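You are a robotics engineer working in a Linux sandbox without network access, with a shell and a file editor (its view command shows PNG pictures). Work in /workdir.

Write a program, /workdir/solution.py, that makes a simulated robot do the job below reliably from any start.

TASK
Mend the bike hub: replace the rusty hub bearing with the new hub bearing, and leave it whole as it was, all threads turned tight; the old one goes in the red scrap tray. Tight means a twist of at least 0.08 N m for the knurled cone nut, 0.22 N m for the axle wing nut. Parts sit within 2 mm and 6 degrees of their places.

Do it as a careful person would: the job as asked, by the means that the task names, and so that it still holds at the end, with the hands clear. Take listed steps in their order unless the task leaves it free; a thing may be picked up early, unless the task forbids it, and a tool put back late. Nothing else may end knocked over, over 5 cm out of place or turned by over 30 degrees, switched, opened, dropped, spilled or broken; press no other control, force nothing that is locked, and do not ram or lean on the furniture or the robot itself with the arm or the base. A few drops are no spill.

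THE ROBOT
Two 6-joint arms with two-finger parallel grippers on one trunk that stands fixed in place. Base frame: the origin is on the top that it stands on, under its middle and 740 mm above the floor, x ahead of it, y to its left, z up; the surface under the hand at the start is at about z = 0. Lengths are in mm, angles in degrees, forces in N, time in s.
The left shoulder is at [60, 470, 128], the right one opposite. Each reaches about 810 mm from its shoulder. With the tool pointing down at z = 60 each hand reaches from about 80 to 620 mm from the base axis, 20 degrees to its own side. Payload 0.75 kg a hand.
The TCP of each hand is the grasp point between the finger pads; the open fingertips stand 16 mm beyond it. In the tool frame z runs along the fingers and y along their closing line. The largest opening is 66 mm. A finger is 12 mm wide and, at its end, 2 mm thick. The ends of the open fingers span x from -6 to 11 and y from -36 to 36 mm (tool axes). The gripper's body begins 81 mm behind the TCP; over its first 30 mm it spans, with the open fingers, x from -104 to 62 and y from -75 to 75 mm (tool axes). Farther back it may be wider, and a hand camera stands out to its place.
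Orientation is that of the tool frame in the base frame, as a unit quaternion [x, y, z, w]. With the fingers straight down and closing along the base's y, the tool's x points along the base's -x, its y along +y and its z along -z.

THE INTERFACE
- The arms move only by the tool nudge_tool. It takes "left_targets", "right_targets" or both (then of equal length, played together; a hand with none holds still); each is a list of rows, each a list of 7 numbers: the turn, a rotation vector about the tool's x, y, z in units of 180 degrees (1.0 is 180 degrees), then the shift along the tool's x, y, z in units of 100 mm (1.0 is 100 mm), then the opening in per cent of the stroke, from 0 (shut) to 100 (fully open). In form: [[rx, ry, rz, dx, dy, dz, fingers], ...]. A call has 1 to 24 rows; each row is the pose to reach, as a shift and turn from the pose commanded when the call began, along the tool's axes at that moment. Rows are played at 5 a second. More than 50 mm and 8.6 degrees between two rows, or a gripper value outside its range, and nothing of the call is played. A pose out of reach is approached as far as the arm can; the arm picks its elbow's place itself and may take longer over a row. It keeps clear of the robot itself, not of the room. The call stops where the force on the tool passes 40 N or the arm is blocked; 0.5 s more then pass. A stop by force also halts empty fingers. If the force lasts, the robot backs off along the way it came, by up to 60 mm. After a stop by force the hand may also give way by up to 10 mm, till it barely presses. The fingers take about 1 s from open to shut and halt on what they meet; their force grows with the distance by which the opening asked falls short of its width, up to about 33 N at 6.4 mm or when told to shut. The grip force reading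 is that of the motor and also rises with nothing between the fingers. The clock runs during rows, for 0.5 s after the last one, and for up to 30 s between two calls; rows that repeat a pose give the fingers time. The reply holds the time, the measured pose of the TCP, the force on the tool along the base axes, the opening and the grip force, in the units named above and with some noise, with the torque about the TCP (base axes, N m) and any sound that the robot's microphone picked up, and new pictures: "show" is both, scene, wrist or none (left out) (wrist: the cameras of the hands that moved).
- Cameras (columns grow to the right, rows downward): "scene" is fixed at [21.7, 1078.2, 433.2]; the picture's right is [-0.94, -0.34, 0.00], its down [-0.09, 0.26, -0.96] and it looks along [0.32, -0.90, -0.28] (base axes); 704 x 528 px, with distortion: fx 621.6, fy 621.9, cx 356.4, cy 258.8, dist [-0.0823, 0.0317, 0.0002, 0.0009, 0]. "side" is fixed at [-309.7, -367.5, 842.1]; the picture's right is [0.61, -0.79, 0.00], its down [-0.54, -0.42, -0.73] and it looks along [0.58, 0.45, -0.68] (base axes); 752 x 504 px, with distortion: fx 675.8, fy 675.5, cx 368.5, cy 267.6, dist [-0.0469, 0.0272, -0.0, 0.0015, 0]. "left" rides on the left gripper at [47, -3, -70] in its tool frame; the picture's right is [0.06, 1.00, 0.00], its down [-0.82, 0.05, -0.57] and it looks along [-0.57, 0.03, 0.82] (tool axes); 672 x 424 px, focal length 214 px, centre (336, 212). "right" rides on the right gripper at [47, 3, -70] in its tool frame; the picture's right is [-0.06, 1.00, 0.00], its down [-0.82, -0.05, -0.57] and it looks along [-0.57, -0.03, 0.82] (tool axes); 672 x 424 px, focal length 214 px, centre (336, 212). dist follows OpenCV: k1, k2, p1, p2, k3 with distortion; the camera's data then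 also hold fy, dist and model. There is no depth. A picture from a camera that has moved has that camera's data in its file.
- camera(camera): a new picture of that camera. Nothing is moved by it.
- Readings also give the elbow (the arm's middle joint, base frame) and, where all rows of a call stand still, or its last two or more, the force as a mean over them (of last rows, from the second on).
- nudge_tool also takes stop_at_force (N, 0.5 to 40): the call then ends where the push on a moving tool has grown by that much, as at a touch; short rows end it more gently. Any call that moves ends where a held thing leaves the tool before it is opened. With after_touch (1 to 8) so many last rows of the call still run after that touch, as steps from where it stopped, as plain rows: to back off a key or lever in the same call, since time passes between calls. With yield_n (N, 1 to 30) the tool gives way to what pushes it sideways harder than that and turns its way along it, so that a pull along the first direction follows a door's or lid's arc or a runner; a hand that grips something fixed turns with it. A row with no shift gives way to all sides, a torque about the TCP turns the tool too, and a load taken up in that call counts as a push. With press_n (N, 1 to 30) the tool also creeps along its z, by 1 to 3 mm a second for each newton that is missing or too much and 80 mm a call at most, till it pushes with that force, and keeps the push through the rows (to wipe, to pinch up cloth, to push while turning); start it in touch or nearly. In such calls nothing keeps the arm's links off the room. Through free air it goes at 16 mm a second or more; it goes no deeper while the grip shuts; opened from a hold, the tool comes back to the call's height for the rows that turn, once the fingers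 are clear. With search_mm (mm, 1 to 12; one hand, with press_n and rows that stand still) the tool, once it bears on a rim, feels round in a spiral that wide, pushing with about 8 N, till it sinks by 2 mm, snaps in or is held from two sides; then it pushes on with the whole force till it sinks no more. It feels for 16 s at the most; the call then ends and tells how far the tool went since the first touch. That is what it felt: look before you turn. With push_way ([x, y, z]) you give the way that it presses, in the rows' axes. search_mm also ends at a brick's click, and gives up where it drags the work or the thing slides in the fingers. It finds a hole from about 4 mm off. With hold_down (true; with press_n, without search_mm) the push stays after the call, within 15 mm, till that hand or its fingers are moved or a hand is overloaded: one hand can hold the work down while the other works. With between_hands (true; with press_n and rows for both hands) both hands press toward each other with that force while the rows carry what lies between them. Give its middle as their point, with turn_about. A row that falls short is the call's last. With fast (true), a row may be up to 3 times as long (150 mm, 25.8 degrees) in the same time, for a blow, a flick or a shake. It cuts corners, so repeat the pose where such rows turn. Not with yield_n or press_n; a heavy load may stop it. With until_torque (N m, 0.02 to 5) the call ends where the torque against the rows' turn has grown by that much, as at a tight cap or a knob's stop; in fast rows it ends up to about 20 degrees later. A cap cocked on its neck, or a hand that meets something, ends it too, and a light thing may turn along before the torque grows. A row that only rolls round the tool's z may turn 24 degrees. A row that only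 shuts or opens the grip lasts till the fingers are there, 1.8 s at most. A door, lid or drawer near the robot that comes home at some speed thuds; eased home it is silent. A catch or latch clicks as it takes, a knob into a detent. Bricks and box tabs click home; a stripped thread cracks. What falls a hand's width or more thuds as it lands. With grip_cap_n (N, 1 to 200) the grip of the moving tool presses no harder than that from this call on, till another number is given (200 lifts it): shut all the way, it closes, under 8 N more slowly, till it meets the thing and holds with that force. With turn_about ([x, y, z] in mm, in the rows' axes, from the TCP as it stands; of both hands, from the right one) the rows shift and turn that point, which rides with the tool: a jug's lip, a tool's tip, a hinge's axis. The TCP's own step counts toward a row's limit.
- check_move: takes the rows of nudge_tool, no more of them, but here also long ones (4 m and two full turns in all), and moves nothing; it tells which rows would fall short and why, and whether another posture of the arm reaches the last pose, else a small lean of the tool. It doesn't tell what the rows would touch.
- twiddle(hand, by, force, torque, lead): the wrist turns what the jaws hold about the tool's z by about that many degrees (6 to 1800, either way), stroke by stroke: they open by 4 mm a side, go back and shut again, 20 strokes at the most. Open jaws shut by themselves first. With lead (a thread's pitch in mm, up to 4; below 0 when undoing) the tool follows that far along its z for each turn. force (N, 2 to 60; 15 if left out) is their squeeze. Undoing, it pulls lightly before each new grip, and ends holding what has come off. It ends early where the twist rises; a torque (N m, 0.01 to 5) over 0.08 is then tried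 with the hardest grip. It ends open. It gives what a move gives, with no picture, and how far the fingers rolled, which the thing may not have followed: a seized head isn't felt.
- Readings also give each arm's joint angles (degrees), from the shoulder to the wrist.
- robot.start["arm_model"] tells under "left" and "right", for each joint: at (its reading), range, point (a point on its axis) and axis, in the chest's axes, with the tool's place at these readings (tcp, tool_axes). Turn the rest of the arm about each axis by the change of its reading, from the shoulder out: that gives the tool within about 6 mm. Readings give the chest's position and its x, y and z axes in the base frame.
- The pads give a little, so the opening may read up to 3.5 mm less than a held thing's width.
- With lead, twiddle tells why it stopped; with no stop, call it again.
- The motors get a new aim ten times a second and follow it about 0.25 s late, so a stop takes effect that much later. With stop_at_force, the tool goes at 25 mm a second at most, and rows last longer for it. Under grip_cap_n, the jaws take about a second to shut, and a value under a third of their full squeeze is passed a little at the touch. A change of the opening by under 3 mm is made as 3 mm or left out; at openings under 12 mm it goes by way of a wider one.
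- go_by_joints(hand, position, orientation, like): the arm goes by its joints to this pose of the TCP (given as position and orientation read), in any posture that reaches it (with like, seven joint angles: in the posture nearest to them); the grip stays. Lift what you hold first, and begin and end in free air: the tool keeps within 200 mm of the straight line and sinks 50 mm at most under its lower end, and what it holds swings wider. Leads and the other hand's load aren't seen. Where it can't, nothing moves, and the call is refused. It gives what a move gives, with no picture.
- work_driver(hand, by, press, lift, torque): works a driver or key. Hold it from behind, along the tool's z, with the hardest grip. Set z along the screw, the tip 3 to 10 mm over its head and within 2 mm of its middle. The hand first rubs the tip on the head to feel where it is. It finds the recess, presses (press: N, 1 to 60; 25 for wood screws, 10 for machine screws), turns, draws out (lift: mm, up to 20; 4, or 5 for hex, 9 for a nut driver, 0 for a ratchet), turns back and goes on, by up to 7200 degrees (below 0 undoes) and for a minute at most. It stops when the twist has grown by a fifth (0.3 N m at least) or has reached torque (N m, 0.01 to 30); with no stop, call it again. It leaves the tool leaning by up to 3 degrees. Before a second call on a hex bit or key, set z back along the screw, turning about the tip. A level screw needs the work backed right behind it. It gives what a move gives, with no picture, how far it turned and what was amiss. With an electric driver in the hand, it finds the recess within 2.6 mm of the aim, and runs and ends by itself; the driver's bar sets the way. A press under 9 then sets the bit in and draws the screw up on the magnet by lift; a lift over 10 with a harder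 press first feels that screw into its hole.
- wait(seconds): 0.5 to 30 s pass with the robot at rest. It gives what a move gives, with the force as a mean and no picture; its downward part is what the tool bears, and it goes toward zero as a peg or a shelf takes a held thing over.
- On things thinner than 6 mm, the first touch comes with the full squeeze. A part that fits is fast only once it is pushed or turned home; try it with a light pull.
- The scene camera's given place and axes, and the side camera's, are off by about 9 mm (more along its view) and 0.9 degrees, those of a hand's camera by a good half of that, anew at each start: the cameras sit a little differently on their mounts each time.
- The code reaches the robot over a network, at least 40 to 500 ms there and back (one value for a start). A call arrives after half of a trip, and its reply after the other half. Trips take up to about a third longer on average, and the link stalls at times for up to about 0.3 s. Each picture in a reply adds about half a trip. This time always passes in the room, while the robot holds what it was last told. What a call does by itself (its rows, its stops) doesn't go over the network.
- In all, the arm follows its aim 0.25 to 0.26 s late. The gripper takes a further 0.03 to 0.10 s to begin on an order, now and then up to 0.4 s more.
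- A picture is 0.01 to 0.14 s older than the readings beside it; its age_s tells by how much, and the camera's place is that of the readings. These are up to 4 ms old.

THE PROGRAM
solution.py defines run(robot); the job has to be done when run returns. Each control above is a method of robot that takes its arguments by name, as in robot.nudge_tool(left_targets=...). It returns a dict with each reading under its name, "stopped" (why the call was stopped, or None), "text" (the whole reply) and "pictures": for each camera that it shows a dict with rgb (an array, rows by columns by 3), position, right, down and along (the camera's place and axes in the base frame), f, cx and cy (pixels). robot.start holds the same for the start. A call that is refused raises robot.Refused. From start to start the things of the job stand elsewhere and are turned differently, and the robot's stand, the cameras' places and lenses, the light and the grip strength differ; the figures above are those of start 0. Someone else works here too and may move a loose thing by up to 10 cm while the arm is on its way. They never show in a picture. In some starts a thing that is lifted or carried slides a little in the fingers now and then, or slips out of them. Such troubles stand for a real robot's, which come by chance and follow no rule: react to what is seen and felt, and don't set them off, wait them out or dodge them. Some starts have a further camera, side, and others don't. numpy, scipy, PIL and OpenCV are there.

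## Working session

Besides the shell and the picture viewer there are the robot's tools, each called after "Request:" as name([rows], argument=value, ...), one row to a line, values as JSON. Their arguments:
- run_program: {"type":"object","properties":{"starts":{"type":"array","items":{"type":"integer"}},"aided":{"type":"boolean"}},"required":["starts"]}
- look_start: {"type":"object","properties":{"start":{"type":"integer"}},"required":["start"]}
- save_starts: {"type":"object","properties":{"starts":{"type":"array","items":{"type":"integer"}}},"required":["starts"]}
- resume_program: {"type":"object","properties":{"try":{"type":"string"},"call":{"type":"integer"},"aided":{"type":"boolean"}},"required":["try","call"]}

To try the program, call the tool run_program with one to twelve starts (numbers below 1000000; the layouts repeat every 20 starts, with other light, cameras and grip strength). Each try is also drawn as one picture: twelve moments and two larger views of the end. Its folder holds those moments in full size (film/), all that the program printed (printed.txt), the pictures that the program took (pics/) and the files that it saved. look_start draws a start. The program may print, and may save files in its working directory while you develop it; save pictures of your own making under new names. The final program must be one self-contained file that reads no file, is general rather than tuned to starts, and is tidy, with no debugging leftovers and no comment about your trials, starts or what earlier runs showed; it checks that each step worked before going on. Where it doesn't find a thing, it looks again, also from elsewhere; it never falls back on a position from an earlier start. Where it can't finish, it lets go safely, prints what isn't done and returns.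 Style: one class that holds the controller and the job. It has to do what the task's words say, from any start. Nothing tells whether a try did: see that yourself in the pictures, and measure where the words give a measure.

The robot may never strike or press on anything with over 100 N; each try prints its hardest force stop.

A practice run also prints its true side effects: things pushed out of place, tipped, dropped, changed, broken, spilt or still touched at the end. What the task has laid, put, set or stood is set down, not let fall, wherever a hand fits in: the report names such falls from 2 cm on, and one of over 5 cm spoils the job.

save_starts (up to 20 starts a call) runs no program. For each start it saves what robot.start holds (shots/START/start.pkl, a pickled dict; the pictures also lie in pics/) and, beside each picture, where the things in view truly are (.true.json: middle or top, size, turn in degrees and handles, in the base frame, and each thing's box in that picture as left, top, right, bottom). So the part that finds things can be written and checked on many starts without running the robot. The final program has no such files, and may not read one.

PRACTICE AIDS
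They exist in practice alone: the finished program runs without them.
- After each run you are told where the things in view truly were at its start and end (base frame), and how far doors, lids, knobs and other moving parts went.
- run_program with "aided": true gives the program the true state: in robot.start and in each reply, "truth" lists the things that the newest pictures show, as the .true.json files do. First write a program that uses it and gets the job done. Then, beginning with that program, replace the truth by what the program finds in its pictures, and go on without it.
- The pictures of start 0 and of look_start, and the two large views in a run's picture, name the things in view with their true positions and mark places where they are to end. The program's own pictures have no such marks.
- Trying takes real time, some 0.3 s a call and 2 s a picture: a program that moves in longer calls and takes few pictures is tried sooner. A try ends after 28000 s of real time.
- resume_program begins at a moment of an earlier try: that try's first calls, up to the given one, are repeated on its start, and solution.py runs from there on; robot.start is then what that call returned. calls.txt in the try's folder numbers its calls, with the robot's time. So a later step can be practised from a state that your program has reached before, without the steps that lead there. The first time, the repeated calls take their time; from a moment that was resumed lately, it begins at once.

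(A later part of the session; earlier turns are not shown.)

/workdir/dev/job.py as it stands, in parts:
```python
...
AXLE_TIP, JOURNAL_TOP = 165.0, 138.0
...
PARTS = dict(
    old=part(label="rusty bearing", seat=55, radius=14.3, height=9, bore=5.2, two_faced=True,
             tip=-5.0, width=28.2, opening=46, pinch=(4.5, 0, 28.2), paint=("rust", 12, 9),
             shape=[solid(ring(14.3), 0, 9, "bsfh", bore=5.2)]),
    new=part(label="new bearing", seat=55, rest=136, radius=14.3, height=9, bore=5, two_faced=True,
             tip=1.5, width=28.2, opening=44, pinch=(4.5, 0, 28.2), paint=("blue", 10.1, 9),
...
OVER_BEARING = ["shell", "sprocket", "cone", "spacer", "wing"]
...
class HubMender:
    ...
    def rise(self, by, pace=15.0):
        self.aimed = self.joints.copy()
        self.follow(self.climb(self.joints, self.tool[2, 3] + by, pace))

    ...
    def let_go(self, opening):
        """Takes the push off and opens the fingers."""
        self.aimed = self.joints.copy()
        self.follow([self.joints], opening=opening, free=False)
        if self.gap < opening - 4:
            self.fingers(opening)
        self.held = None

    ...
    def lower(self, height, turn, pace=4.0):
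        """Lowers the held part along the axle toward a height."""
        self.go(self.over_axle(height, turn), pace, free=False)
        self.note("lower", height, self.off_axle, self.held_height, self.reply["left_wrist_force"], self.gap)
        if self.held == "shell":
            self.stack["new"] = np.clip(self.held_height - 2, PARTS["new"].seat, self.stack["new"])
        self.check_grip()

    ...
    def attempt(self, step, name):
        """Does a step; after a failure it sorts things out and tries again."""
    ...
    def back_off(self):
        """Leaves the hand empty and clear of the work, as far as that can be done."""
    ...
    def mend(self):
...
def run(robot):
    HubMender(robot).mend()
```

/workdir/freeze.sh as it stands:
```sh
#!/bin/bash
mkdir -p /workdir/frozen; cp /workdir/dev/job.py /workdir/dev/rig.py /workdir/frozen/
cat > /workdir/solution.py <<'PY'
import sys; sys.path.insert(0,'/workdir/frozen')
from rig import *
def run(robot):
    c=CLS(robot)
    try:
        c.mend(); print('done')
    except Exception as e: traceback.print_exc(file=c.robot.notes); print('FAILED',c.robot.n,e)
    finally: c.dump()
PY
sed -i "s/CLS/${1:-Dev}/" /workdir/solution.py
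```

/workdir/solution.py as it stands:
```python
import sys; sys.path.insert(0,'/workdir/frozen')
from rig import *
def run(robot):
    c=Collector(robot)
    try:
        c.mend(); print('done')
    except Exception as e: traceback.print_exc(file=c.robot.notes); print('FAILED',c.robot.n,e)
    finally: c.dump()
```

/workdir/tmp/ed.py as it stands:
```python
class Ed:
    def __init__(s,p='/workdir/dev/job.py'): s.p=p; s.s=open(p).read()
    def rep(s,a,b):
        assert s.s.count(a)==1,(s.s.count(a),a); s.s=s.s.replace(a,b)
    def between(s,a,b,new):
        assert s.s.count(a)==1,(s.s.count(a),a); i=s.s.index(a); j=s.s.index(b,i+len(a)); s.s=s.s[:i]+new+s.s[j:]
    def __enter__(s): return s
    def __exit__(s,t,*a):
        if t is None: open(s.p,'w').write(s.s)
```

```bash
cd /workdir; sed -n 1688,1724p dev/job.py; cat tmp/t_drop.py; cat nt.sh rs.sh
```

```text
            angle = min(this.stroke, start + ROLL_END)
            near = self.stack[name] - this.pitch * angle / 360 < this.seat + 0.5 * this.pitch
            ran = self.roll(-angle, -this.pitch * angle / 360, 4 if near else 22.5, until_torque=0.1 if near else 0.25)
            self.stack[name] = max(self.stack[name] + this.pitch * (self.joints[5] - start) / 360, this.seat)
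            self.note("screw", self.stack[name], self.tool[:3, 3] - [*self.axle, 0], self.joints[5], self.reply["left_moment"][2], self.reply["left_wrist_force"], self.gap, ran)
            if ran and not near:
                idle.append(self.reply["left_moment"][2])
                self.idle_twist = np.clip(np.median(idle), 0.03, 0.15)
            centred = np.linalg.norm(self.tool[:2, 3] - self.axle) < 4
            if centred and (not ran or self.twist() > 0.12) and self.wrench(name):
                self.tight.add(name)
                self.let_go(this.opening)
                return
            back = (ROLL_END + 3 - self.joints[5]) // this.grips[1] * this.grips[1]
            self.regrip(name, min(back, this.stroke))
        raise RuntimeError(f"the {this.label} does not get tight")

    def check_seat(self, name):
        """Backs off and makes sure that the part sits where it should."""
        rest = PARTS[name].rest
        self.rise(35)
        view = self.look()
        self.see_hub(view)
        height = self.see_on_axle(view, name, rest - 2, rest + 14)
        self.note("seat", name, height)
        if height is None or height > rest + 3:
            raise RuntimeError(f"the {PARTS[name].label} is not in its place")
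        self.stack[name] = rest

    # ------------------------------------------------------------ the job

    def look_at_hub(self, side, tilt, back, height):
        heading = self.outward(self.axle) + side
        self.travel(pose(polar(-back, heading, height) + [*self.axle, 0], hand_turn(heading, tilt)), 66)
        return self.look()

    def survey(self):
import sys,glob; sys.path.insert(0,'/workdir/tmp')
from t_sil import *
from multiprocessing import Pool
def job_(a):
    run,r,pic=a; name=r['name']; out=f"{run[4:]:8s}{name:9s} true {np.round(r['place']).astype(int).tolist()} t{r['truth'].get('tilt')} |"; T=[]
    c,views=load(run,r['far'],name,state_at=(r['close'] or r['far'])[-1]); c.quiet=True; t=time.time()
    fits=c.spot_part(views,name); P=[f for _,f in fits]; d=[np.linalg.norm((p-r['place'])[:2]) for p in P]
    k=[i for i in range(len(fits)) if d[i]<22]
    out+=f" far({len(views)}) rank {k[0] if k else '-'} {fits[k[0]][0] if k else 0:.2f} false {max([fits[i][0] for i in range(len(fits)) if i not in k]+[0]):.2f} {time.time()-t:.0f}s |"
    if r['close']:
        c,views=load(run,r['close'],name); c.quiet=True; s,f=c.identify(views,name,P[k[0]] if k else r['place'])
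        out+=f" close({len(views)}) {s:.2f} lean {lean_of(f):.0f} err {np.round(apply(f,PARTS[name].middle)-r['place']).astype(int).tolist()}"
        if pic: T=tiles(c,views[:2],name,f,int(25+PARTS[name].radius*1.6))
    return out,T
if __name__=='__main__':
    A=[(p.split('/')[1],r,len(sys.argv)>2) for p in sorted(glob.glob('runs/0*/drops.pkl')) for r in pickle.load(open(p,'rb'))]
    if len(sys.argv)>1 and sys.argv[1]!='all': A=[a for a in A if any(w==a[1]['name'] or w==a[0][4:]+a[1]['name'] for w in sys.argv[1].split(','))]
    A.sort(key=lambda a:a[1]['name']); T=[]
    cv2.setNumThreads(1)
    for o,t in Pool(2).imap(job_,A): print(o); T+=t
    if T: sheet(T,'tmp/a.png',8)
#!/bin/bash
# nt.sh run [pattern]
grep -E "${2:-TROUBLE|DROP|identified|truth|grip|set down|MARK}" runs/$1/notes.txt | sed 's/; the commanded.*//; s/  */ /g; s/\.[0-9][0-9]*\([] ]\)/\1/g' | cut -c1-130
#!/bin/bash
# usage: rs.sh 028_start0 216
echo /workdir/runs/$1/mark_$2.pkl > /workdir/resume.txt; ls -la $(cat /workdir/resume.txt)
```

```bash
cd /workdir; cat > tmp/e7.py <<'EOF'
import sys; sys.path.insert(0,'/workdir/tmp')
from ed import Ed
with Ed() as e:
    e.rep('''        possible = (ndimage.minimum_filter(self.heights, 5) < 48)[..., None] & (on_hub[..., None] | (levels < 46))
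''','''        perched = on_hub[..., None] & (levels > min(PARTS[name].seat, 110) - 12)
        possible = (ndimage.minimum_filter(self.heights, 5) < 48)[..., None] & (perched | (levels < 46))
''')
    e.between('''    def mend(self):''','''def run(robot):''','''    def mend(self):
        while self.steps:
            step, name = self.steps[0]
            try:
                self.attempt(getattr(self, step), name)
            except (RuntimeError, self.robot.Refused) as trouble:
                undone = [f"{step.replace('_', ' ')} {PARTS[name].label if name else 'the table'}" for step, name in self.steps]
                print(f"Gave up, as {trouble}. Not done: {', '.join(undone)}.")
                return self.back_off()
            self.steps.pop(0)
        self.back_off()
        print("The hub is mended, both nuts are tight and the rusty bearing is in the tray.")


''')
    e.rep('''        self.width, self.idle_twist, self.failures, self.last_place, self.first_views = 0.0, 0.05, 0, None, []
''','''        self.width, self.idle_twist, self.failures, self.last_place, self.first_views = 0.0, 0.05, 0, None, []
        self.steps = [("survey", None), *(("remove", name) for name in OVER_BEARING[::-1] + ["old"]),
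                      *(("install", name) for name in ["new"] + OVER_BEARING), ("check_scrap", "old")]
''')
EOF
python3 tmp/e7.py; tail -45 dev/job.py; OMP_NUM_THREADS=1 OPENBLAS_NUM_THREADS=1 python3 tmp/t_drop.py sprocket pic
```

```text
        self.find_tray()
        view = self.look_down_on(self.tray[:2, 3], height=150) if name in self.loose and self.in_tray(name) else None
        if not (view and self.see_loose(view, name, 12, 0.45)):
            self.find_part(name, self.tray[:2, 3])
        if not self.in_tray(name):
            self.remove(name)

    def attempt(self, step, name):
        """Does a step; after a failure it sorts things out and tries again."""
        for self.failures in range(8):
            try:
                if self.failures and name:
                    self.recover(name)
                return step(name) if name else step()
            except (RuntimeError, self.robot.Refused) as trouble:
                self.note("TROUBLE", name, trouble)
                if self.failures == 7:
                    raise

    def back_off(self):
        """Leaves the hand empty and clear of the work, as far as that can be done."""
        for step in (self.park if self.held and self.gripped and self.held_height > AXLE_TIP else None,
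                     lambda: self.let_go(max(self.gap, 50)), lambda: self.rise(70)):
            try:
                if step:
                    step()
            except (RuntimeError, self.robot.Refused) as trouble:
                print(f"While backing off: {trouble}.")

    def mend(self):
        while self.steps:
            step, name = self.steps[0]
            try:
                self.attempt(getattr(self, step), name)
            except (RuntimeError, self.robot.Refused) as trouble:
                undone = [f"{step.replace('_', ' ')} {PARTS[name].label if name else 'the table'}" for step, name in self.steps]
                print(f"Gave up, as {trouble}. Not done: {', '.join(undone)}.")
                return self.back_off()
            self.steps.pop(0)
        self.back_off()
        print("The hub is mended, both nuts are tight and the rusty bearing is in the tray.")


def run(robot):
    HubMender(robot).mend()
start10 sprocket  true [250, 147, 129] t26 | far(3) rank 0 0.13 false 0.07 3s | close(3) 0.16 lean 0 err [6, 5, -4]
start15 sprocket  true [202, 52, 131] t29 | far(3) rank 0 0.22 false 0.05 3s | close(3) 0.23 lean 37 err [-2, -1, -2]
start18 sprocket  true [261, 102, 130] t23 | far(3) rank 0 0.24 false 0.18 3s | close(3) 0.23 lean 29 err [0, 3, -3]
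start4  sprocket  true [-57, 290, 6] t180 | far(3) rank 0 0.36 false 0.17 3s | close(2) 0.41 lean 180 err [1, 1, 0]
start9  sprocket  true [111, 264, 6] t0 | far(3) rank 0 0.47 false 0.18 3s | close(3) 0.57 lean 0 err [-3, -5, 2]
```

View /workdir/tmp/a.png

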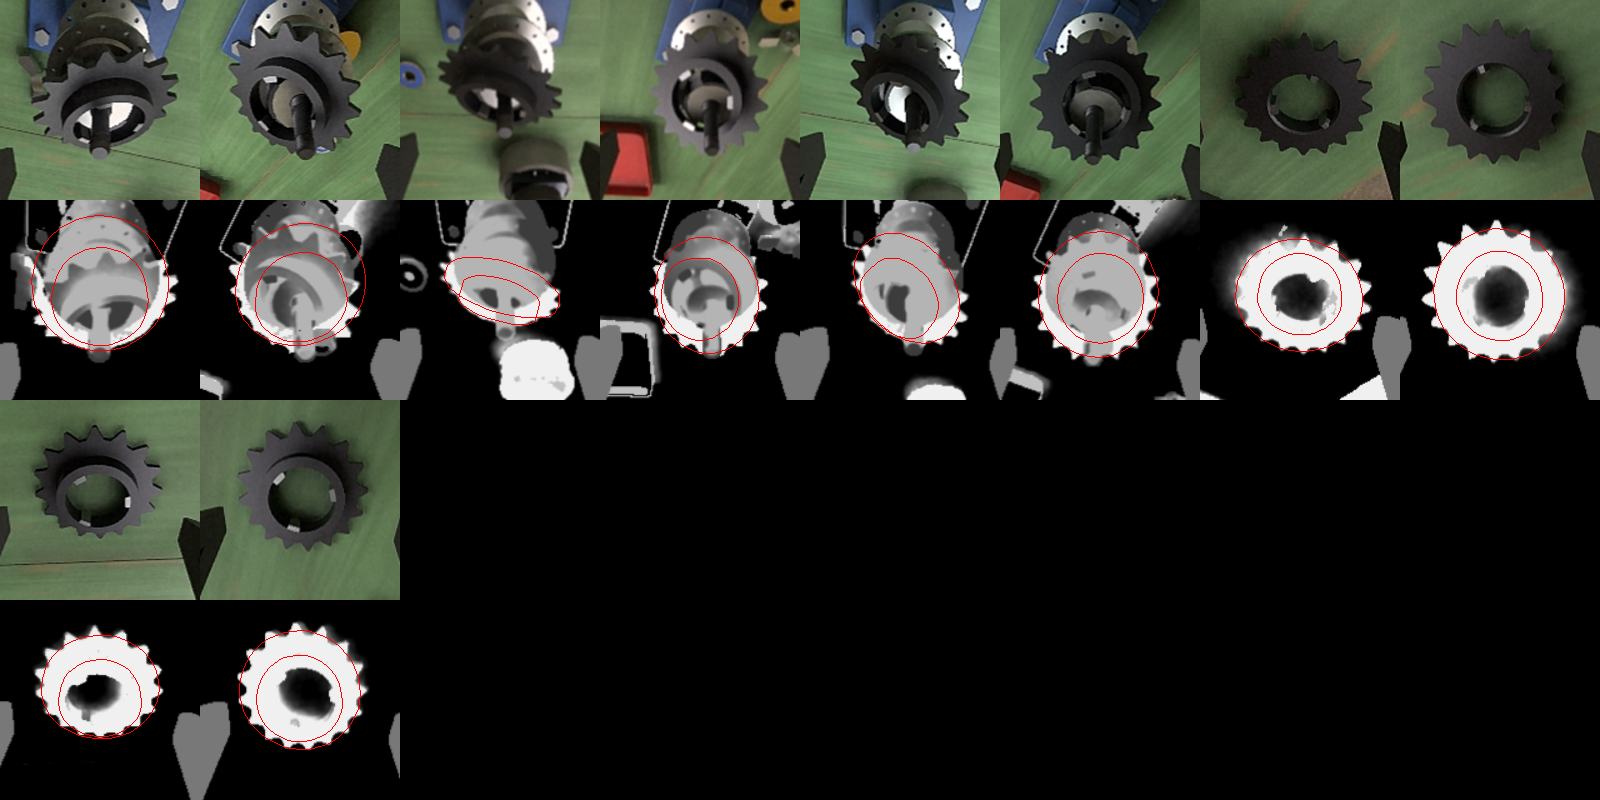

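```bash
cd /workdir; cat > tmp/e8.py <<'EOF'
import sys; sys.path.insert(0,'/workdir/tmp')
from ed import Ed
with Ed() as e:
    e.between('''    def back_off(self):''','''    def mend(self):''','''    def back_off(self):
        """Leaves the hand empty and clear of the work, as far as that can be done."""
        carrying = self.held and self.gripped and self.clear_of_axle
        for step in [self.park] * bool(carrying) + [lambda: self.let_go(max(self.gap, 50)), lambda: self.rise(70)]:
            try:
                step()
            except (RuntimeError, self.robot.Refused) as trouble:
                print(f"While backing off: {trouble}.")

''')
    e.rep('''            if np.linalg.norm(self.off_axle) > 10 or self.held_height > AXLE_TIP + 5:
                return self.rise(30)''','''            if self.clear_of_axle:
                return self.rise(30)''')
    e.rep('''    def fit_to_mount(self):''','''    @property
    def clear_of_axle(self):
        return np.linalg.norm(self.off_axle) > 10 or self.held_height > AXLE_TIP + 5

    def fit_to_mount(self):''')
EOF
python3 tmp/e8.py; ./freeze.sh Dev; ./rs.sh 037_start16 249
```

```text
-rw-r--r-- 1 agent agent 101152 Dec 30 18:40 /workdir/runs/037_start16/mark_249.pkl
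```

Request:
resume_program(try="037_start16", call=249)

```text
start 16: the program ran to its end; ended at 1076 s after 334 calls; force stops 2, the hardest at 43 N; side effects: none; picture: runs/040_start16/film.png
truly, at the start (base frame, mm): new hub bearing middle [306.0, 201.0, 5.0], turned 14.0 degrees; flanged hub shell middle [160.0, 200.0, 93.0], turned -90.0 degrees; three-lug sprocket middle [160.0, 200.0, 123.0], turned -90.0 degrees; axle spacer middle [160.0, 200.0, 150.0], turned -90.0 degrees; knurled cone nut middle [160.0, 200.0, 137.0], turned -90.0 degrees; axle wing nut middle [160.0, 200.0, 166.0], turned -90.0 degrees; scrap top [155.0, -90.0, 4.0], turned -90.0 degrees; bike hub leaflet middle [461.0, 470.0, 133.0], turned -110.0 degrees; chain oil bottle middle [580.0, -340.0, 80.0], turned -106.0 degrees
truly, at the end (base frame, mm): new hub bearing middle [160.0, 200.0, 60.0], turned 121.0 degrees; flanged hub shell middle [160.0, 200.0, 93.0], turned 151.0 degrees; three-lug sprocket middle [161.0, 200.0, 123.0], turned -90.0 degrees; axle spacer middle [160.0, 200.0, 150.0], turned -91.0 degrees; knurled cone nut middle [160.0, 200.0, 137.0], turned 115.0 degrees; axle wing nut middle [160.0, 200.0, 166.0], turned 44.0 degrees; rusty hub bearing middle [160.0, -92.0, 9.0], turned 135.0 degrees; scrap top [156.0, -95.0, 4.0], turned -90.0 degrees; chain oil bottle middle [580.0, -340.0, 80.0], turned -106.0 degrees; red scrap tray middle [156.0, -95.0, 13.0], turned -90.0 degrees; bike hub leaflet middle [461.0, 470.0, 133.0], turned -110.0 degrees
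resumed at 249 475.0 475.0
The hub is mended, both nuts are tight and the rusty bearing is in the tray.
done
```

```bash
cd /workdir; ./nt.sh 040_start16; grep -n "force" runs/040_start16/trace.txt | grep -v "stop_at" | cut -c1-330 | head
```

```text
[249] MARK install new 249 t 475 wall 1 cpu 2
[250] grip new -75 0 0 28 24.58
[254] TROUBLE new the new bearing is not where it was
[264] identified new [370 228 4] 0 0 0.82
[264] MARK install new 264 t 509 wall 29 cpu 5
[264] grip new -90 28 28 28 7.28
[288] MARK install shell 288 t 551 wall 67 cpu 6
[289] grip shell -90 0 0 33 20.26
[310] TROUBLE shell stopped in row 12 (left hand): the force on the tool passed its limit at 40 N (the readings are from after the
[312] MARK install shell 312 t 587 wall 103 cpu 8
[325] TROUBLE shell stopped in row 3 (left hand): the force on the tool passed its limit at 43 N (the readings are from after the 
[327] MARK install shell 327 t 615 wall 144 cpu 8
[342] MARK install sprocket 342 t 644 wall 180 cpu 9
[342] grip sprocket -59 0 0 41 46.90
[366] MARK install cone 366 t 683 wall 222 cpu 11
[366] grip cone -29 22 22 28 20.54
[379] set down cone [268 150 1. ] 0 [-1.3, 3.7, 15]
[382] grip cone -60 0 0 28 43.29
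[444] MARK install spacer 444 t 843 wall 372 cpu 13
[444] grip spacer -44 0 0 20 19.93
[467] MARK install wing 467 t 879 wall 404 cpu 14
[467] grip wing -150 0 0 15 25.08
61:310 nudge_tool t=583.3 w=98 {'left_targets': 21} p=[143.4, 183.6, 207.5] F=[-0.8, 1.0, -8.0] M=[-0.2, -0.22, 0.04] gap=33.0,32.8 q=[70.0, -15.5, 0.0, 110.9, 5.8, 78.5, -23.6] ['stopped in row 12 (left hand): the force on the tool passed its limit at 40 N (the readings are from after the stop); the commanded pose is now the me
76:325 nudge_tool t=610.0 w=137 {'left_targets': 3} p=[143.1, 187.3, 136.9] F=[0.7, -2.2, 3.2] M=[0.24, -0.01, -0.05] gap=33.0,33.2 q=[73.2, -11.6, 0.0, 120.6, 0.7, 67.3, 100.4] ['stopped in row 3 (left hand): the force on the tool passed its limit at 43 N (the readings are from after the stop); the commanded pose is now the mea
```

```bash
cd /workdir; sed -n '/MARK install shell 288/,/MARK install sprocket/p' runs/040_start16/notes.txt | cut -c1-170; sed -n 58,78p runs/040_start16/trace.txt | cut -c1-220
```

```text
[288] MARK install shell 288 t 551.90 wall 67 cpu 6
[289] grip shell -90.08 0.00 0.00 33.20 20.26
[292] match shell [90.6  72.52  0.1 ] -0.43 [-0.22 -0.07  0.02 -0.08  0.01 -3.35] 0.86 1.00
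[295] match shell [90.54 72.42  0.01] -0.66 [-0.06 -0.1  -0.09 -0.04  0.01 -0.23] 0.88 1.00
[299] held shell [ 0.6   0.38 78.37] [ 0.38 -0.16  0.02 -0.04 -0.07  0.54] 0.90 33.00
[303] held shell [ 0.65  0.38 78.46] [ 0.38 -0.1  -0.08  0.05 -0.08  0.45] 0.90 33.00
[303] calibrate [ 0.25 -0.59 -0.03 -0.06 -0.02 -0.01] 1.00
[306] held shell [ 0.64  0.37 78.49] [ 0.37 -0.12 -0.1   0.03 -0.08  0.48] 0.88 33.00
[306] calibrate [-0.29 -0.16 -0.04 -0.01  0.03  0.01] 1.00
[306] aimed [-0.01  0.51] 169.30 0.26
[307] feel [-1.06 -0.62] 166.79 [3.8, -9.0, 3.1] 33.00 0
[308] feel [-1.12 -0.93] 163.79 [2.8, -9.2, 2.4] 33.00 0
[309] feel [-0.1  -0.38] 160.16 [0.8, -1.4, 2.6] 33.00 0
[310] TROUBLE shell stopped in row 12 (left hand): the force on the tool passed its limit at 40 N (the readings are from after the stop); the commanded pose is now the me
[311] lifted 191.82 [-3.2, 6.2, -8.1] 33.00
[312] held shell [ 2.28 -0.68 77.63] [-0.68  1.53  0.77  1.99  0.85  0.88] 0.67 33.00
[312] held wide [ 5.93 -0.21 76.81] [-0.19  5.17  1.59  4.68  0.37  0.91] 0.87
[312] calibrate [ 0.11  0.27 -0.02  0.02 -0.01 -0.  ] 1.00
[312] MARK install shell 312 t 587.00 wall 103 cpu 8
[313] held shell [ 5.95 -0.27 76.82] [-0.06  0.02 -0.01  0.02  0.04  0.21] 0.89 33.00
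[315] held shell [ 5.94 -0.18 77.02] [ 0.04 -0.01 -0.21  0.13  0.02  0.11] 0.87 33.00
[315] calibrate [ 0.04 -0.33  0.08 -0.03 -0.    0.01] 1.00
[318] held shell [ 5.91 -0.13 76.97] [ 0.08 -0.03 -0.16  0.1  -0.02 -0.14] 0.85 33.00
[318] calibrate [-0.05 -0.26  0.03 -0.02  0.01  0.02] 1.00
[319] aimed [-0.27  0.34] 168.79 0.04
[320] feel [0.21 0.13] 164.17 [0.2, 1.0, 0.9] 33.00 1
[321] feel [0.22 0.14] 159.71 [3.2, -10.2, 3.5] 33.00 1
[322] lower 61 [ 0.54 -0.28] 68.28 [-3.5, 6.5, 19.9] 33.30
[323] lower 51 [0.69 0.02] 58.72 [-3.2, 6.3, 20.4] 33.00
[324] lower 47 [ 0.63 -0.15] 56.07 [-2.2, 6.1, 29.0] 33.00
[325] TROUBLE shell stopped in row 3 (left hand): the force on the tool passed its limit at 43 N (the readings are from after the stop); the commanded pose is now the mea
[326] lifted 186.73 [-2.6, 6.3, -9.5] 33.00
[327] held shell [ 5.31  0.29 76.98] [ 0.49 -0.63 -0.12 -0.35 -0.33  0.14] 0.87 33.00
[327] calibrate [ 0.45  0.13  0.    0.03 -0.04  0.03] 1.00
[327] MARK install shell 327 t 615.30 wall 144 cpu 8
[328] held shell [ 5.3   0.31 76.99] [ 0.51 -0.65 -0.13 -0.35 -0.36  0.29] 0.86 33.00
[331] held shell [ 5.35  0.47 76.84] [ 0.67 -0.59  0.02 -0.44 -0.52 -0.23] 0.90 33.00
[331] calibrate [-0.01 -1.03 -0.01 -0.09  0.03  0.01] 1.00
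[333] held shell [ 5.33  0.42 76.78] [ 0.62 -0.61  0.09 -0.49 -0.49 -0.44] 0.88 33.00
[333] calibrate [-0.09  0.37  0.05  0.04  0.01  0.02] 1.00
[334] aimed [ 0.46 -0.07] 168.16 0.22
[335] feel [ 0.95 -1.06] 163.07 [1.2, 0.7, 1.9] 33.00 2
[336] feel [-0.57 -1.01] 159.04 [4.2, -10.3, 3.2] 33.00 2
[337] lower 61 [-0.82  0.87] 59.26 [-0.9, 0.2, 4.2] 33.00
[338] lower 51 [-0.67  0.16] 56.55 [-0.8, 4.8, 21.9] 33.00
[339] lower 47 [-0.56 -0.3 ] 56.34 [-2.0, 7.2, 33.2] 33.00
[342] calibrate [-0.34  0.35  0.19 -0.08  0.05 -0.01] 0.90
[342] match shell [140.41 199.04  56.76] -121.22 [-0.02 -0.04  0.76  0.02 -0.12 -0.57] 0.82 1.00
[342] seat shell 56.76
[342] MARK install sprocket 342 t 644.20 wall 180 cpu 9
307 nudge_tool t=577.9 w=92 {'left_targets': 2} p=[142.1, 186.0, 250.4] F=[3.8, -9.0, 3.1] M=[0.25, -0.03, 0.02] gap=33.0,32.7 q=[70.0, -14.8, 0.0, 101.9, 5.8, 88.8, -23.5] []
308 nudge_tool t=579.0 w=93 {'left_targets': 2} p=[142.0, 185.8, 247.4] F=[2.8, -9.2, 2.4] M=[0.18, 0.17, -0.03] gap=33.0,33.1 q=[70.0, -14.9, 0.0, 102.5, 5.8, 88.1, -23.6] []
309 nudge_tool t=580.2 w=94 {'left_targets': 2} p=[142.8, 186.1, 243.7] F=[0.8, -1.4, 2.6] M=[0.17, 0.24, -0.03] gap=33.0,32.8 q=[69.9, -14.9, 0.0, 103.2, 5.6, 87.5, -23.7] []
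310 nudge_tool t=583.3 w=98 {'left_targets': 21} p=[143.4, 183.6, 207.5] F=[-0.8, 1.0, -8.0] M=[-0.2, -0.22, 0.04] gap=33.0,32.8 q=[70.0, -15.5, 0.0, 110.9, 5.8, 78.5, -23.6] ['stopped in row 12 (left hand): the force on
311 nudge_tool t=586.0 w=101 {'left_targets': 10} p=[142.2, 188.2, 275.9] F=[-3.2, 6.2, -8.1] M=[-0.24, -0.21, 0.07] gap=33.0,32.6 q=[69.7, -16.1, 0.0, 98.3, 6.0, 91.6, -23.6] []
312 nudge_tool t=587.0 w=103 {'left_targets': 1, 'show': 'wrist'} p=[142.2, 188.2, 276.1] F=[-3.7, 6.6, -7.8] M=[-0.21, -0.17, 0.01] gap=33.0,33.3 q=[69.7, -16.1, 0.0, 98.3, 6.0, 91.6, -23.6] []
313 nudge_tool t=588.1 w=104 {'left_targets': 1, 'show': 'wrist'} p=[142.2, 188.1, 276.3] F=[-2.7, 6.6, -7.8] M=[-0.21, -0.18, 0.03] gap=33.0,32.5 q=[69.7, -16.1, 0.0, 98.3, 6.0, 91.6, -23.6] []
314 nudge_tool t=592.9 w=110 {'left_targets': 18} p=[141.0, 187.8, 272.8] F=[3.6, -10.5, 3.4] M=[0.18, 0.17, -0.02] gap=33.0,32.0 q=[73.2, -13.9, 0.0, 96.5, 1.1, 94.4, 98.3] []
315 nudge_tool t=593.8 w=111 {'left_targets': 1, 'show': 'wrist'} p=[141.0, 187.9, 272.8] F=[3.1, -9.4, 4.2] M=[0.22, 0.12, 0.0] gap=33.0,32.8 q=[73.2, -13.9, 0.0, 96.6, 1.1, 94.4, 98.3] []
316 nudge_tool t=595.5 w=113 {'left_targets': 4} p=[141.5, 186.4, 250.3] F=[3.2, -10.3, 3.4] M=[0.21, 0.22, -0.04] gap=33.0,32.8 q=[73.2, -14.1, 0.0, 101.0, 1.1, 90.0, 98.9] []
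317 nudge_tool t=596.4 w=114 {'left_targets': 1} p=[141.3, 188.4, 250.8] F=[2.7, -8.6, 1.0] M=[-0.31, 0.06, 0.0] gap=33.0,32.7 q=[73.2, -14.3, 0.0, 101.1, 1.0, 90.3, 99.1] []
318 nudge_tool t=597.4 w=115 {'left_targets': 1, 'show': 'wrist'} p=[141.2, 188.9, 250.8] F=[1.9, -5.0, -1.6] M=[-0.35, 0.06, -0.01] gap=33.0,33.0 q=[73.2, -14.3, 0.0, 101.2, 1.0, 90.4, 99.1] []
319 nudge_tool t=598.5 w=117 {'left_targets': 1} p=[141.6, 188.3, 249.4] F=[1.4, -6.1, 2.6] M=[0.2, 0.21, 0.0] gap=33.0,33.3 q=[73.2, -14.4, 0.0, 101.4, 1.0, 90.0, 99.1] []
320 nudge_tool t=599.6 w=118 {'left_targets': 2} p=[141.9, 187.8, 244.7] F=[0.2, 1.0, 0.9] M=[0.01, 0.12, -0.01] gap=33.0,33.2 q=[73.2, -14.0, 0.0, 102.0, 0.9, 89.5, 102.6] []
321 nudge_tool t=600.7 w=119 {'left_targets': 2} p=[141.9, 187.7, 240.2] F=[3.2, -10.2, 3.5] M=[0.15, 0.19, -0.01] gap=33.0,33.0 q=[73.2, -14.0, 0.0, 102.8, 0.9, 88.7, 103.0] []
322 nudge_tool t=605.7 w=128 {'left_targets': 21} p=[142.7, 187.2, 148.8] F=[-3.5, 6.5, 19.9] M=[0.66, 0.14, -0.11] gap=33.3,32.6 q=[73.3, -12.2, 0.0, 118.8, 0.6, 69.9, 100.6] []
323 nudge_tool t=607.2 w=132 {'left_targets': 4} p=[143.1, 187.4, 139.2] F=[-3.2, 6.3, 20.4] M=[0.71, 0.13, -0.09] gap=33.0,32.9 q=[73.2, -11.6, 0.0, 120.1, 0.6, 68.0, 100.6] []
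324 nudge_tool t=608.5 w=134 {'left_targets': 3} p=[143.1, 187.3, 136.6] F=[-2.2, 6.1, 29.0] M=[1.08, 0.35, -0.13] gap=33.0,33.0 q=[73.2, -11.4, 0.0, 120.5, 0.6, 67.4, 100.6] []
325 nudge_tool t=610.0 w=137 {'left_targets': 3} p=[143.1, 187.3, 136.9] F=[0.7, -2.2, 3.2] M=[0.24, -0.01, -0.05] gap=33.0,33.2 q=[73.2, -11.6, 0.0, 120.6, 0.7, 67.3, 100.4] ['stopped in row 3 (left hand): the force on 
326 nudge_tool t=614.3 w=143 {'left_targets': 18} p=[142.0, 189.5, 267.3] F=[-2.6, 6.3, -9.5] M=[-0.32, 0.06, 0.02] gap=33.0,33.4 q=[73.2, -14.2, 0.0, 97.9, 0.8, 93.5, 98.7] []
327 nudge_tool t=615.3 w=144 {'left_targets': 1, 'show': 'wrist'} p=[142.0, 189.4, 267.4] F=[-1.9, 6.8, -8.5] M=[-0.29, 0.1, 0.02] gap=33.0,33.2 q=[73.2, -14.2, 0.0, 97.8, 0.8, 93.5, 98.7] []
```

```bash
cd /workdir; cat > tmp/e9.py <<'EOF'
import sys; sys.path.insert(0,'/workdir/tmp')
from ed import Ed
with Ed() as e:
    e.between('''        if name == "shell":
            self.lower(rest + 4, turn, 5)''','''        else:
            self.lower(rest - 4, turn, 5)''','''        if name == "shell":
            self.lower(rest + 4, turn, 5)
            aim = rest - 6
            while aim > rest - 42:
                before = self.held_height
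                self.lower(aim, turn)
                push = self.reply["left_wrist_force"][2]
                if (self.held_height < rest + 2 and before - self.held_height < 1 and push > 20) or push > 33:
                    break
                aim -= np.clip((35 - push) / 4, 1.5, 4)
''')
EOF
python3 tmp/e9.py; grep -n "def slide_on" -A28 dev/job.py | head -32; ./freeze.sh Dev
```

```text
1637:    def slide_on(self):
1638-        """Slides the held part down the axle; the shell drives the bearing home before it."""
1639-        name, this, turn = self.held, PARTS[self.held], self.choose_turn()
1640-        rest = this.rest
1641-        self.enter(turn)
1642-        if name == "shell":
1643-            self.lower(rest + 4, turn, 5)
1644-            aim = rest - 6
1645-            while aim > rest - 42:
1646-                before = self.held_height
1647-                self.lower(aim, turn)
1648-                push = self.reply["left_wrist_force"][2]
1649-                if (self.held_height < rest + 2 and before - self.held_height < 1 and push > 20) or push > 33:
1650-                    break
1651-                aim -= np.clip((35 - push) / 4, 1.5, 4)
1652-        else:
1653-            self.lower(rest - 4, turn, 5)
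1654-        height = self.held_height
1655-        if height > rest + 3.5:
1656-            raise RuntimeError(f"the {this.label} does not go all the way down")
1657-        self.stack[name], self.turns[name] = rest, turn
1658-        if name == "shell":
1659-            self.stack["new"] = PARTS["new"].seat
1660-        self.let_go(this.opening)
1661-
1662-    def start_thread(self):
1663-        """Sets the held nut on its thread and turns it till it is fast."""
1664-        name, this = self.held, PARTS[self.held]
1665-        self.enter(0)
```

Request:
run_program(starts=[111,103,109,100,101,107])

```text
start 111: the program ran to its end; ended at 427 s after 348 calls; force stops 1, the hardest at 40 N; side effects: none; picture: runs/041_start111/film.png
truly, at the start (base frame, mm): new hub bearing middle [185.0, 236.0, 5.0], turned -177.0 degrees; flanged hub shell middle [160.0, 150.0, 93.0], turned -90.0 degrees; three-lug sprocket middle [160.0, 150.0, 123.0], turned -90.0 degrees; axle spacer middle [160.0, 150.0, 150.0], turned -90.0 degrees; knurled cone nut middle [160.0, 150.0, 137.0], turned -90.0 degrees; axle wing nut middle [160.0, 150.0, 166.0], turned -90.0 degrees; scrap top [187.0, -24.0, 4.0], turned 84.0 degrees; bike hub leaflet middle [339.0, 347.0, 133.0], turned -94.0 degrees; chain oil bottle middle [580.0, -390.0, 80.0], turned -106.0 degrees
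truly, at the end (base frame, mm): new hub bearing middle [185.0, 236.0, 5.0], turned -177.0 degrees; flanged hub shell middle [160.0, 150.0, 93.0], turned -90.0 degrees; three-lug sprocket middle [160.0, 150.0, 123.0], turned -90.0 degrees; axle spacer middle [160.0, 150.0, 150.0], turned -90.0 degrees; knurled cone nut middle [160.0, 150.0, 137.0], turned -90.0 degrees; axle wing nut middle [62.0, 71.0, 7.0], turned -163.0 degrees; scrap top [187.0, -24.0, 4.0], turned 84.0 degrees; red scrap tray middle [187.0, -24.0, 13.0], turned 84.0 degrees; chain oil bottle middle [580.0, -390.0, 80.0], turned -106.0 degrees
Gave up, as the wing nut is out of reach. Not done: remove wing nut, remove spacer, remove cone nut, remove sprocket, remove hub shell, remove rusty bearing, install new bearing, install hub shell, install sprocket, install cone nut, install spacer, install wing nut, check scrap rusty bearing.
done

start 103: the program ran to its end; ended at 960 s after 595 calls; force stops 0; side effects: none; picture: runs/041_start103/film.png
truly, at the start (base frame, mm): new hub bearing middle [65.0, 60.0, 5.0], turned 47.0 degrees; flanged hub shell middle [160.0, 100.0, 93.0], turned -90.0 degrees; three-lug sprocket middle [160.0, 100.0, 123.0], turned -90.0 degrees; axle spacer middle [160.0, 100.0, 150.0], turned -90.0 degrees; knurled cone nut middle [160.0, 100.0, 137.0], turned -90.0 degrees; axle wing nut middle [160.0, 100.0, 166.0], turned -90.0 degrees; scrap top [155.0, -190.0, 4.0], turned -90.0 degrees; bike hub leaflet middle [320.0, 463.0, 133.0], turned -98.0 degrees; chain oil bottle middle [580.0, -440.0, 80.0], turned -106.0 degrees; axle grease tin middle [600.0, -320.0, 40.0], turned -107.0 degrees; red scrap tray middle [155.0, -190.0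, 13.0], turned -90.0 degrees
truly, at the end (base frame, mm): new hub bearing middle [160.0, 100.0, 60.0], turned 106.0 degrees; flanged hub shell middle [160.0, 100.0, 93.0], turned -129.0 degrees; three-lug sprocket middle [160.0, 99.0, 123.0], turned -128.0 degrees; axle spacer middle [160.0, 100.0, 150.0], turned -90.0 degrees; knurled cone nut middle [160.0, 100.0, 137.0], turned -26.0 degrees; axle wing nut middle [160.0, 100.0, 166.0], turned 37.0 degrees; rusty hub bearing middle [157.0, -181.0, 9.0], turned -178.0 degrees; scrap top [155.0, -190.0, 4.0], turned -90.0 degrees; red scrap tray middle [155.0, -190.0, 13.0], turned -90.0 degrees; chain oil bottle middle [580.0, -440.0, 80.0], turned -106.0 degrees; axle grease tin middle [600.0, -320.0, 40.0], turned -107.0 degrees
The hub is mended, both nuts are tight and the rusty bearing is in the tray.
done

start 109: the program ran to its end; ended at 930 s after 552 calls; force stops 0; side effects: none; picture: runs/041_start109/film.png
truly, at the start (base frame, mm): new hub bearing middle [109.0, 130.0, 5.0], turned 117.0 degrees; flanged hub shell middle [160.0, 100.0, 93.0], turned -90.0 degrees; three-lug sprocket middle [160.0, 100.0, 123.0], turned -90.0 degrees; axle spacer middle [160.0, 100.0, 150.0], turned -90.0 degrees; knurled cone nut middle [160.0, 100.0, 137.0], turned -90.0 degrees; axle wing nut middle [160.0, 100.0, 166.0], turned -90.0 degrees; scrap top [155.0, -190.0, 4.0], turned -90.0 degrees; bike hub leaflet middle [422.0, 381.0, 133.0], turned -104.0 degrees; chain oil bottle middle [580.0, -440.0, 80.0], turned -106.0 degrees; axle grease tin middle [600.0, -320.0, 40.0], turned -107.0 degrees; red scrap tray middle [155.0, -190.0, 13.0], turned -90.0 degrees
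truly, at the end (base frame, mm): new hub bearing middle [160.0, 100.0, 60.0], turned -137.0 degrees; flanged hub shell middle [160.0, 100.0, 93.0], turned -87.0 degrees; three-lug sprocket middle [161.0, 100.0, 123.0], turned -84.0 degrees; axle spacer middle [160.0, 100.0, 150.0], turned -89.0 degrees; knurled cone nut middle [160.0, 100.0, 137.0], turned -1.0 degrees; axle wing nut middle [160.0, 100.0, 166.0], turned 36.0 degrees; rusty hub bearing middle [156.0, -183.0, 9.0], turned 141.0 degrees; scrap top [154.0, -190.0, 4.0], turned -90.0 degrees; red scrap tray middle [154.0, -190.0, 13.0], turned -90.0 degrees; chain oil bottle middle [580.0, -440.0, 80.0], turned -106.0 degrees; axle grease tin middle [600.0, -320.0, 40.0], turned -107.0 degrees
The hub is mended, both nuts are tight and the rusty bearing is in the tray.
done

start 100: the program ran to its end; ended at 994 s after 552 calls; force stops 0; side effects: none; picture: runs/041_start100/film.png
truly, at the start (base frame, mm): new hub bearing middle [209.0, 139.0, 5.0], turned 115.0 degrees; flanged hub shell middle [260.0, 100.0, 93.0], turned -90.0 degrees; three-lug sprocket middle [260.0, 100.0, 123.0], turned -90.0 degrees; axle spacer middle [260.0, 100.0, 150.0], turned -90.0 degrees; knurled cone nut middle [260.0, 100.0, 137.0], turned -90.0 degrees; axle wing nut middle [260.0, 100.0, 166.0], turned -90.0 degrees; scrap top [255.0, -190.0, 4.0], turned -90.0 degrees; bike hub leaflet middle [571.0, 400.0, 133.0], turned -104.0 degrees; red scrap tray middle [255.0, -190.0, 13.0], turned -90.0 degrees
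truly, at the end (base frame, mm): new hub bearing middle [260.0, 100.0, 60.0], turned -121.0 degrees; flanged hub shell middle [260.0, 100.0, 93.0], turned -90.0 degrees; three-lug sprocket middle [260.0, 100.0, 123.0], turned -89.0 degrees; axle spacer middle [260.0, 100.0, 150.0], turned -90.0 degrees; knurled cone nut middle [260.0, 100.0, 137.0], turned -31.0 degrees; axle wing nut middle [260.0, 100.0, 166.0], turned 51.0 degrees; rusty hub bearing middle [254.0, -185.0, 9.0], turned 141.0 degrees; scrap top [255.0, -190.0, 4.0], turned -90.0 degrees; red scrap tray middle [255.0, -190.0, 13.0], turned -90.0 degrees
The hub is mended, both nuts are tight and the rusty bearing is in the tray.
done

start 101: the program ran to its end; ended at 557 s after 357 calls; force stops 1, the hardest at 40 N; side effects: none; picture: runs/041_start101/film.png
truly, at the start (base frame, mm): new hub bearing middle [220.0, 123.0, 5.0], turned -85.0 degrees; flanged hub shell middle [160.0, 150.0, 93.0], turned -90.0 degrees; three-lug sprocket middle [160.0, 150.0, 123.0], turned -90.0 degrees; axle spacer middle [160.0, 150.0, 150.0], turned -90.0 degrees; knurled cone nut middle [160.0, 150.0, 137.0], turned -90.0 degrees; axle wing nut middle [160.0, 150.0, 166.0], turned -90.0 degrees; scrap top [176.0, -57.0, 4.0], turned -31.0 degrees; bike hub leaflet middle [341.0, 518.0, 133.0], turned -97.0 degrees; chain oil bottle middle [580.0, -390.0, 80.0], turned -106.0 degrees
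truly, at the end (base frame, mm): new hub bearing middle [220.0, 123.0, 5.0], turned -85.0 degrees; flanged hub shell middle [160.0, 150.0, 93.0], turned -90.0 degrees; three-lug sprocket middle [160.0, 150.0, 123.0], turned -90.0 degrees; axle spacer middle [337.0, 179.0, 6.0], turned -60.0 degrees; knurled cone nut middle [65.0, 323.0, 8.0], turned 101.0 degrees; axle wing nut middle [49.0, 229.0, 10.0], turned -120.0 degrees; scrap top [176.0, -57.0, 4.0], turned -31.0 degrees; red scrap tray middle [176.0, -57.0, 13.0], turned -31.0 degrees; chain oil bottle middle [580.0, -390.0, 80.0], turned -106.0 degrees
Gave up, as the cone nut is out of reach. Not done: remove cone nut, remove sprocket, remove hub shell, remove rusty bearing, install new bearing, install hub shell, install sprocket, install cone nut, install spacer, install wing nut, check scrap rusty bearing.
done

start 107: the program ran to its end; ended at 986 s after 623 calls; force stops 0; side effects: none; picture: runs/041_start107/film.png
truly, at the start (base frame, mm): new hub bearing middle [268.0, 112.0, 5.0], turned -43.0 degrees; flanged hub shell middle [210.0, 150.0, 93.0], turned -90.0 degrees; three-lug sprocket middle [210.0, 150.0, 123.0], turned -90.0 degrees; axle spacer middle [210.0, 150.0, 150.0], turned -90.0 degrees; knurled cone nut middle [210.0, 150.0, 137.0], turned -90.0 degrees; axle wing nut middle [210.0, 150.0, 166.0], turned -90.0 degrees; scrap top [205.0, -140.0, 4.0], turned -90.0 degrees; bike hub leaflet middle [366.0, 538.0, 133.0], turned -100.0 degrees; chain oil bottle middle [630.0, -390.0, 80.0], turned -106.0 degrees
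truly, at the end (base frame, mm): new hub bearing middle [210.0, 150.0, 60.0], turned -103.0 degrees; flanged hub shell middle [210.0, 150.0, 93.0], turned -89.0 degrees; three-lug sprocket middle [211.0, 150.0, 123.0], turned 32.0 degrees; axle spacer middle [210.0, 150.0, 150.0], turned -105.0 degrees; knurled cone nut middle [210.0, 150.0, 137.0], turned -18.0 degrees; axle wing nut middle [210.0, 150.0, 166.0], turned 52.0 degrees; rusty hub bearing middle [208.0, -158.0, 9.0], turned -150.0 degrees; scrap top [205.0, -140.0, 4.0], turned -90.0 degrees; red scrap tray middle [205.0, -140.0, 13.0], turned -90.0 degrees; chain oil bottle middle [630.0, -390.0, 80.0], turned -106.0 degrees
The hub is mended, both nuts are tight and the rusty bearing is in the tray.
done
```

```bash
cd /workdir; for s in 111 101; do echo == $s; ./nt.sh 041_start$s | head -32; done; for s in 103 109 100 107; do echo == $s; ./nt.sh 041_start$s 'TROUBLE|identified'; done
```

```text
== 111
[12] MARK remove wing 12 t 24 wall 24 cpu 5
[87] TROUBLE wing stopped in row 14 (left hand): the held thing left the tool
[235] identified wing [64 71 7] 120 0 0.28
[241] identified wing [194 183 142] 64 0 0.25
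[241] MARK remove wing 241 t 235 wall 209 cpu 19
[241] grip wing -87 41 30 44 6.04
[244] TROUBLE wing stopped in row 5 (left hand): the force on the tool passed its limit at 40 N (the readings are from after the s
[255] identified wing [258 467 18] 139 0 0.41
[255] MARK remove wing 255 t 261 wall 230 cpu 24
[255] TROUBLE wing the wing nut is out of reach
[272] identified wing [-110 -423 7] 120 0 0.48
[272] identified wing [ 147 -430 7] 120 0 0.44
[272] MARK remove wing 272 t 289 wall 264 cpu 38
[272] TROUBLE wing the wing nut is out of reach
[290] identified wing [ -42 -411 7] 120 0 0.45
[290] identified wing [ 147 -413 7] 120 0 0.42
[290] MARK remove wing 290 t 323 wall 294 cpu 46
[290] TROUBLE wing the wing nut is out of reach
[310] identified wing [ 577 -295 9 ] 180 0 0.49
[310] MARK remove wing 310 t 354 wall 335 cpu 58
[310] TROUBLE wing the wing nut is out of reach
[328] identified wing [ 148 -424 7] 120 0 0.45
[328] MARK remove wing 328 t 385 wall 373 cpu 69
[328] TROUBLE wing the wing nut is out of reach
[346] identified wing [ 605 -325 7] 120 0 0.35
[346] identified wing [ 147 -416 7] 120 0 0.45
[346] identified wing [ -42 -410 7] 120 0 0.44
[346] MARK remove wing 346 t 415 wall 409 cpu 79
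[346] TROUBLE wing the wing nut is out of reach
== 101
[13] MARK remove wing 13 t 23 wall 24 cpu 5
[96] set down wing [ 56 225 0] 0 [-1.7, 2.2, 26]
[99] MARK remove spacer 99 t 164 wall 136 cpu 6
[99] grip spacer -75 0 124.16
[128] set down spacer [345. 176 0] 0 [2.1, -3.5, 13]
[131] MARK remove cone 131 t 189 wall 158 cpu 8
[228] set down cone [135 274 0] 0 [-2.7, 5.9, 32]
[229] TROUBLE cone stopped in row 2 (left hand): the force on the tool passed its limit at 40 N (the readings are from after the s
[247] identified cone [135. 277 7 ] 0 0 -0.25
[247] identified cone [ 615 -430 16] 111 0 0.36
[247] MARK remove cone 247 t 348 wall 304 cpu 19
[247] TROUBLE cone the cone nut is out of reach
[267] identified cone [ 586 -389 16] 111 0 0.48
[267] MARK remove cone 267 t 381 wall 345 cpu 31
[267] TROUBLE cone the cone nut is out of reach
[285] identified cone [ 581 -399 19] 91 0 0.38
[285] MARK remove cone 285 t 411 wall 384 cpu 44
[285] TROUBLE cone the cone nut is out of reach
[301] identified cone [ 584 -392 17] 35 0 0.41
[301] MARK remove cone 301 t 441 wall 422 cpu 56
[301] TROUBLE cone the cone nut is out of reach
[321] identified cone [ 584 -390 16] 111 0 0.55
[321] MARK remove cone 321 t 479 wall 470 cpu 72
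[321] TROUBLE cone the cone nut is out of reach
[339] identified cone [ 578 -393 19] 90 0 0.45
[339] MARK remove cone 339 t 509 wall 506 cpu 85
[339] TROUBLE cone the cone nut is out of reach
[355] identified cone [ 576 -377 20] 75 0 0.34
[355] MARK remove cone 355 t 541 wall 545 cpu 99
[355] TROUBLE cone the cone nut is out of reach
== 103
[244] TROUBLE old stopped in row 9 (left hand): the held thing left the tool
[286] identified old [ 146 -179 7] 0 0 0.55
== 109
[213] TROUBLE old stopped in row 13 (left hand): the held thing left the tool
[259] identified old [ 174 -174 7] 0 0 0.48
== 100
[220] TROUBLE old stopped in row 17 (left hand): the held thing left the tool
== 107
[324] identified old [ 205 -156 8] 0 0 0.58
[524] TROUBLE wing the thread of the wing nut did not take
[525] TROUBLE wing stopped in row 3 (left hand): the held thing left the tool
```

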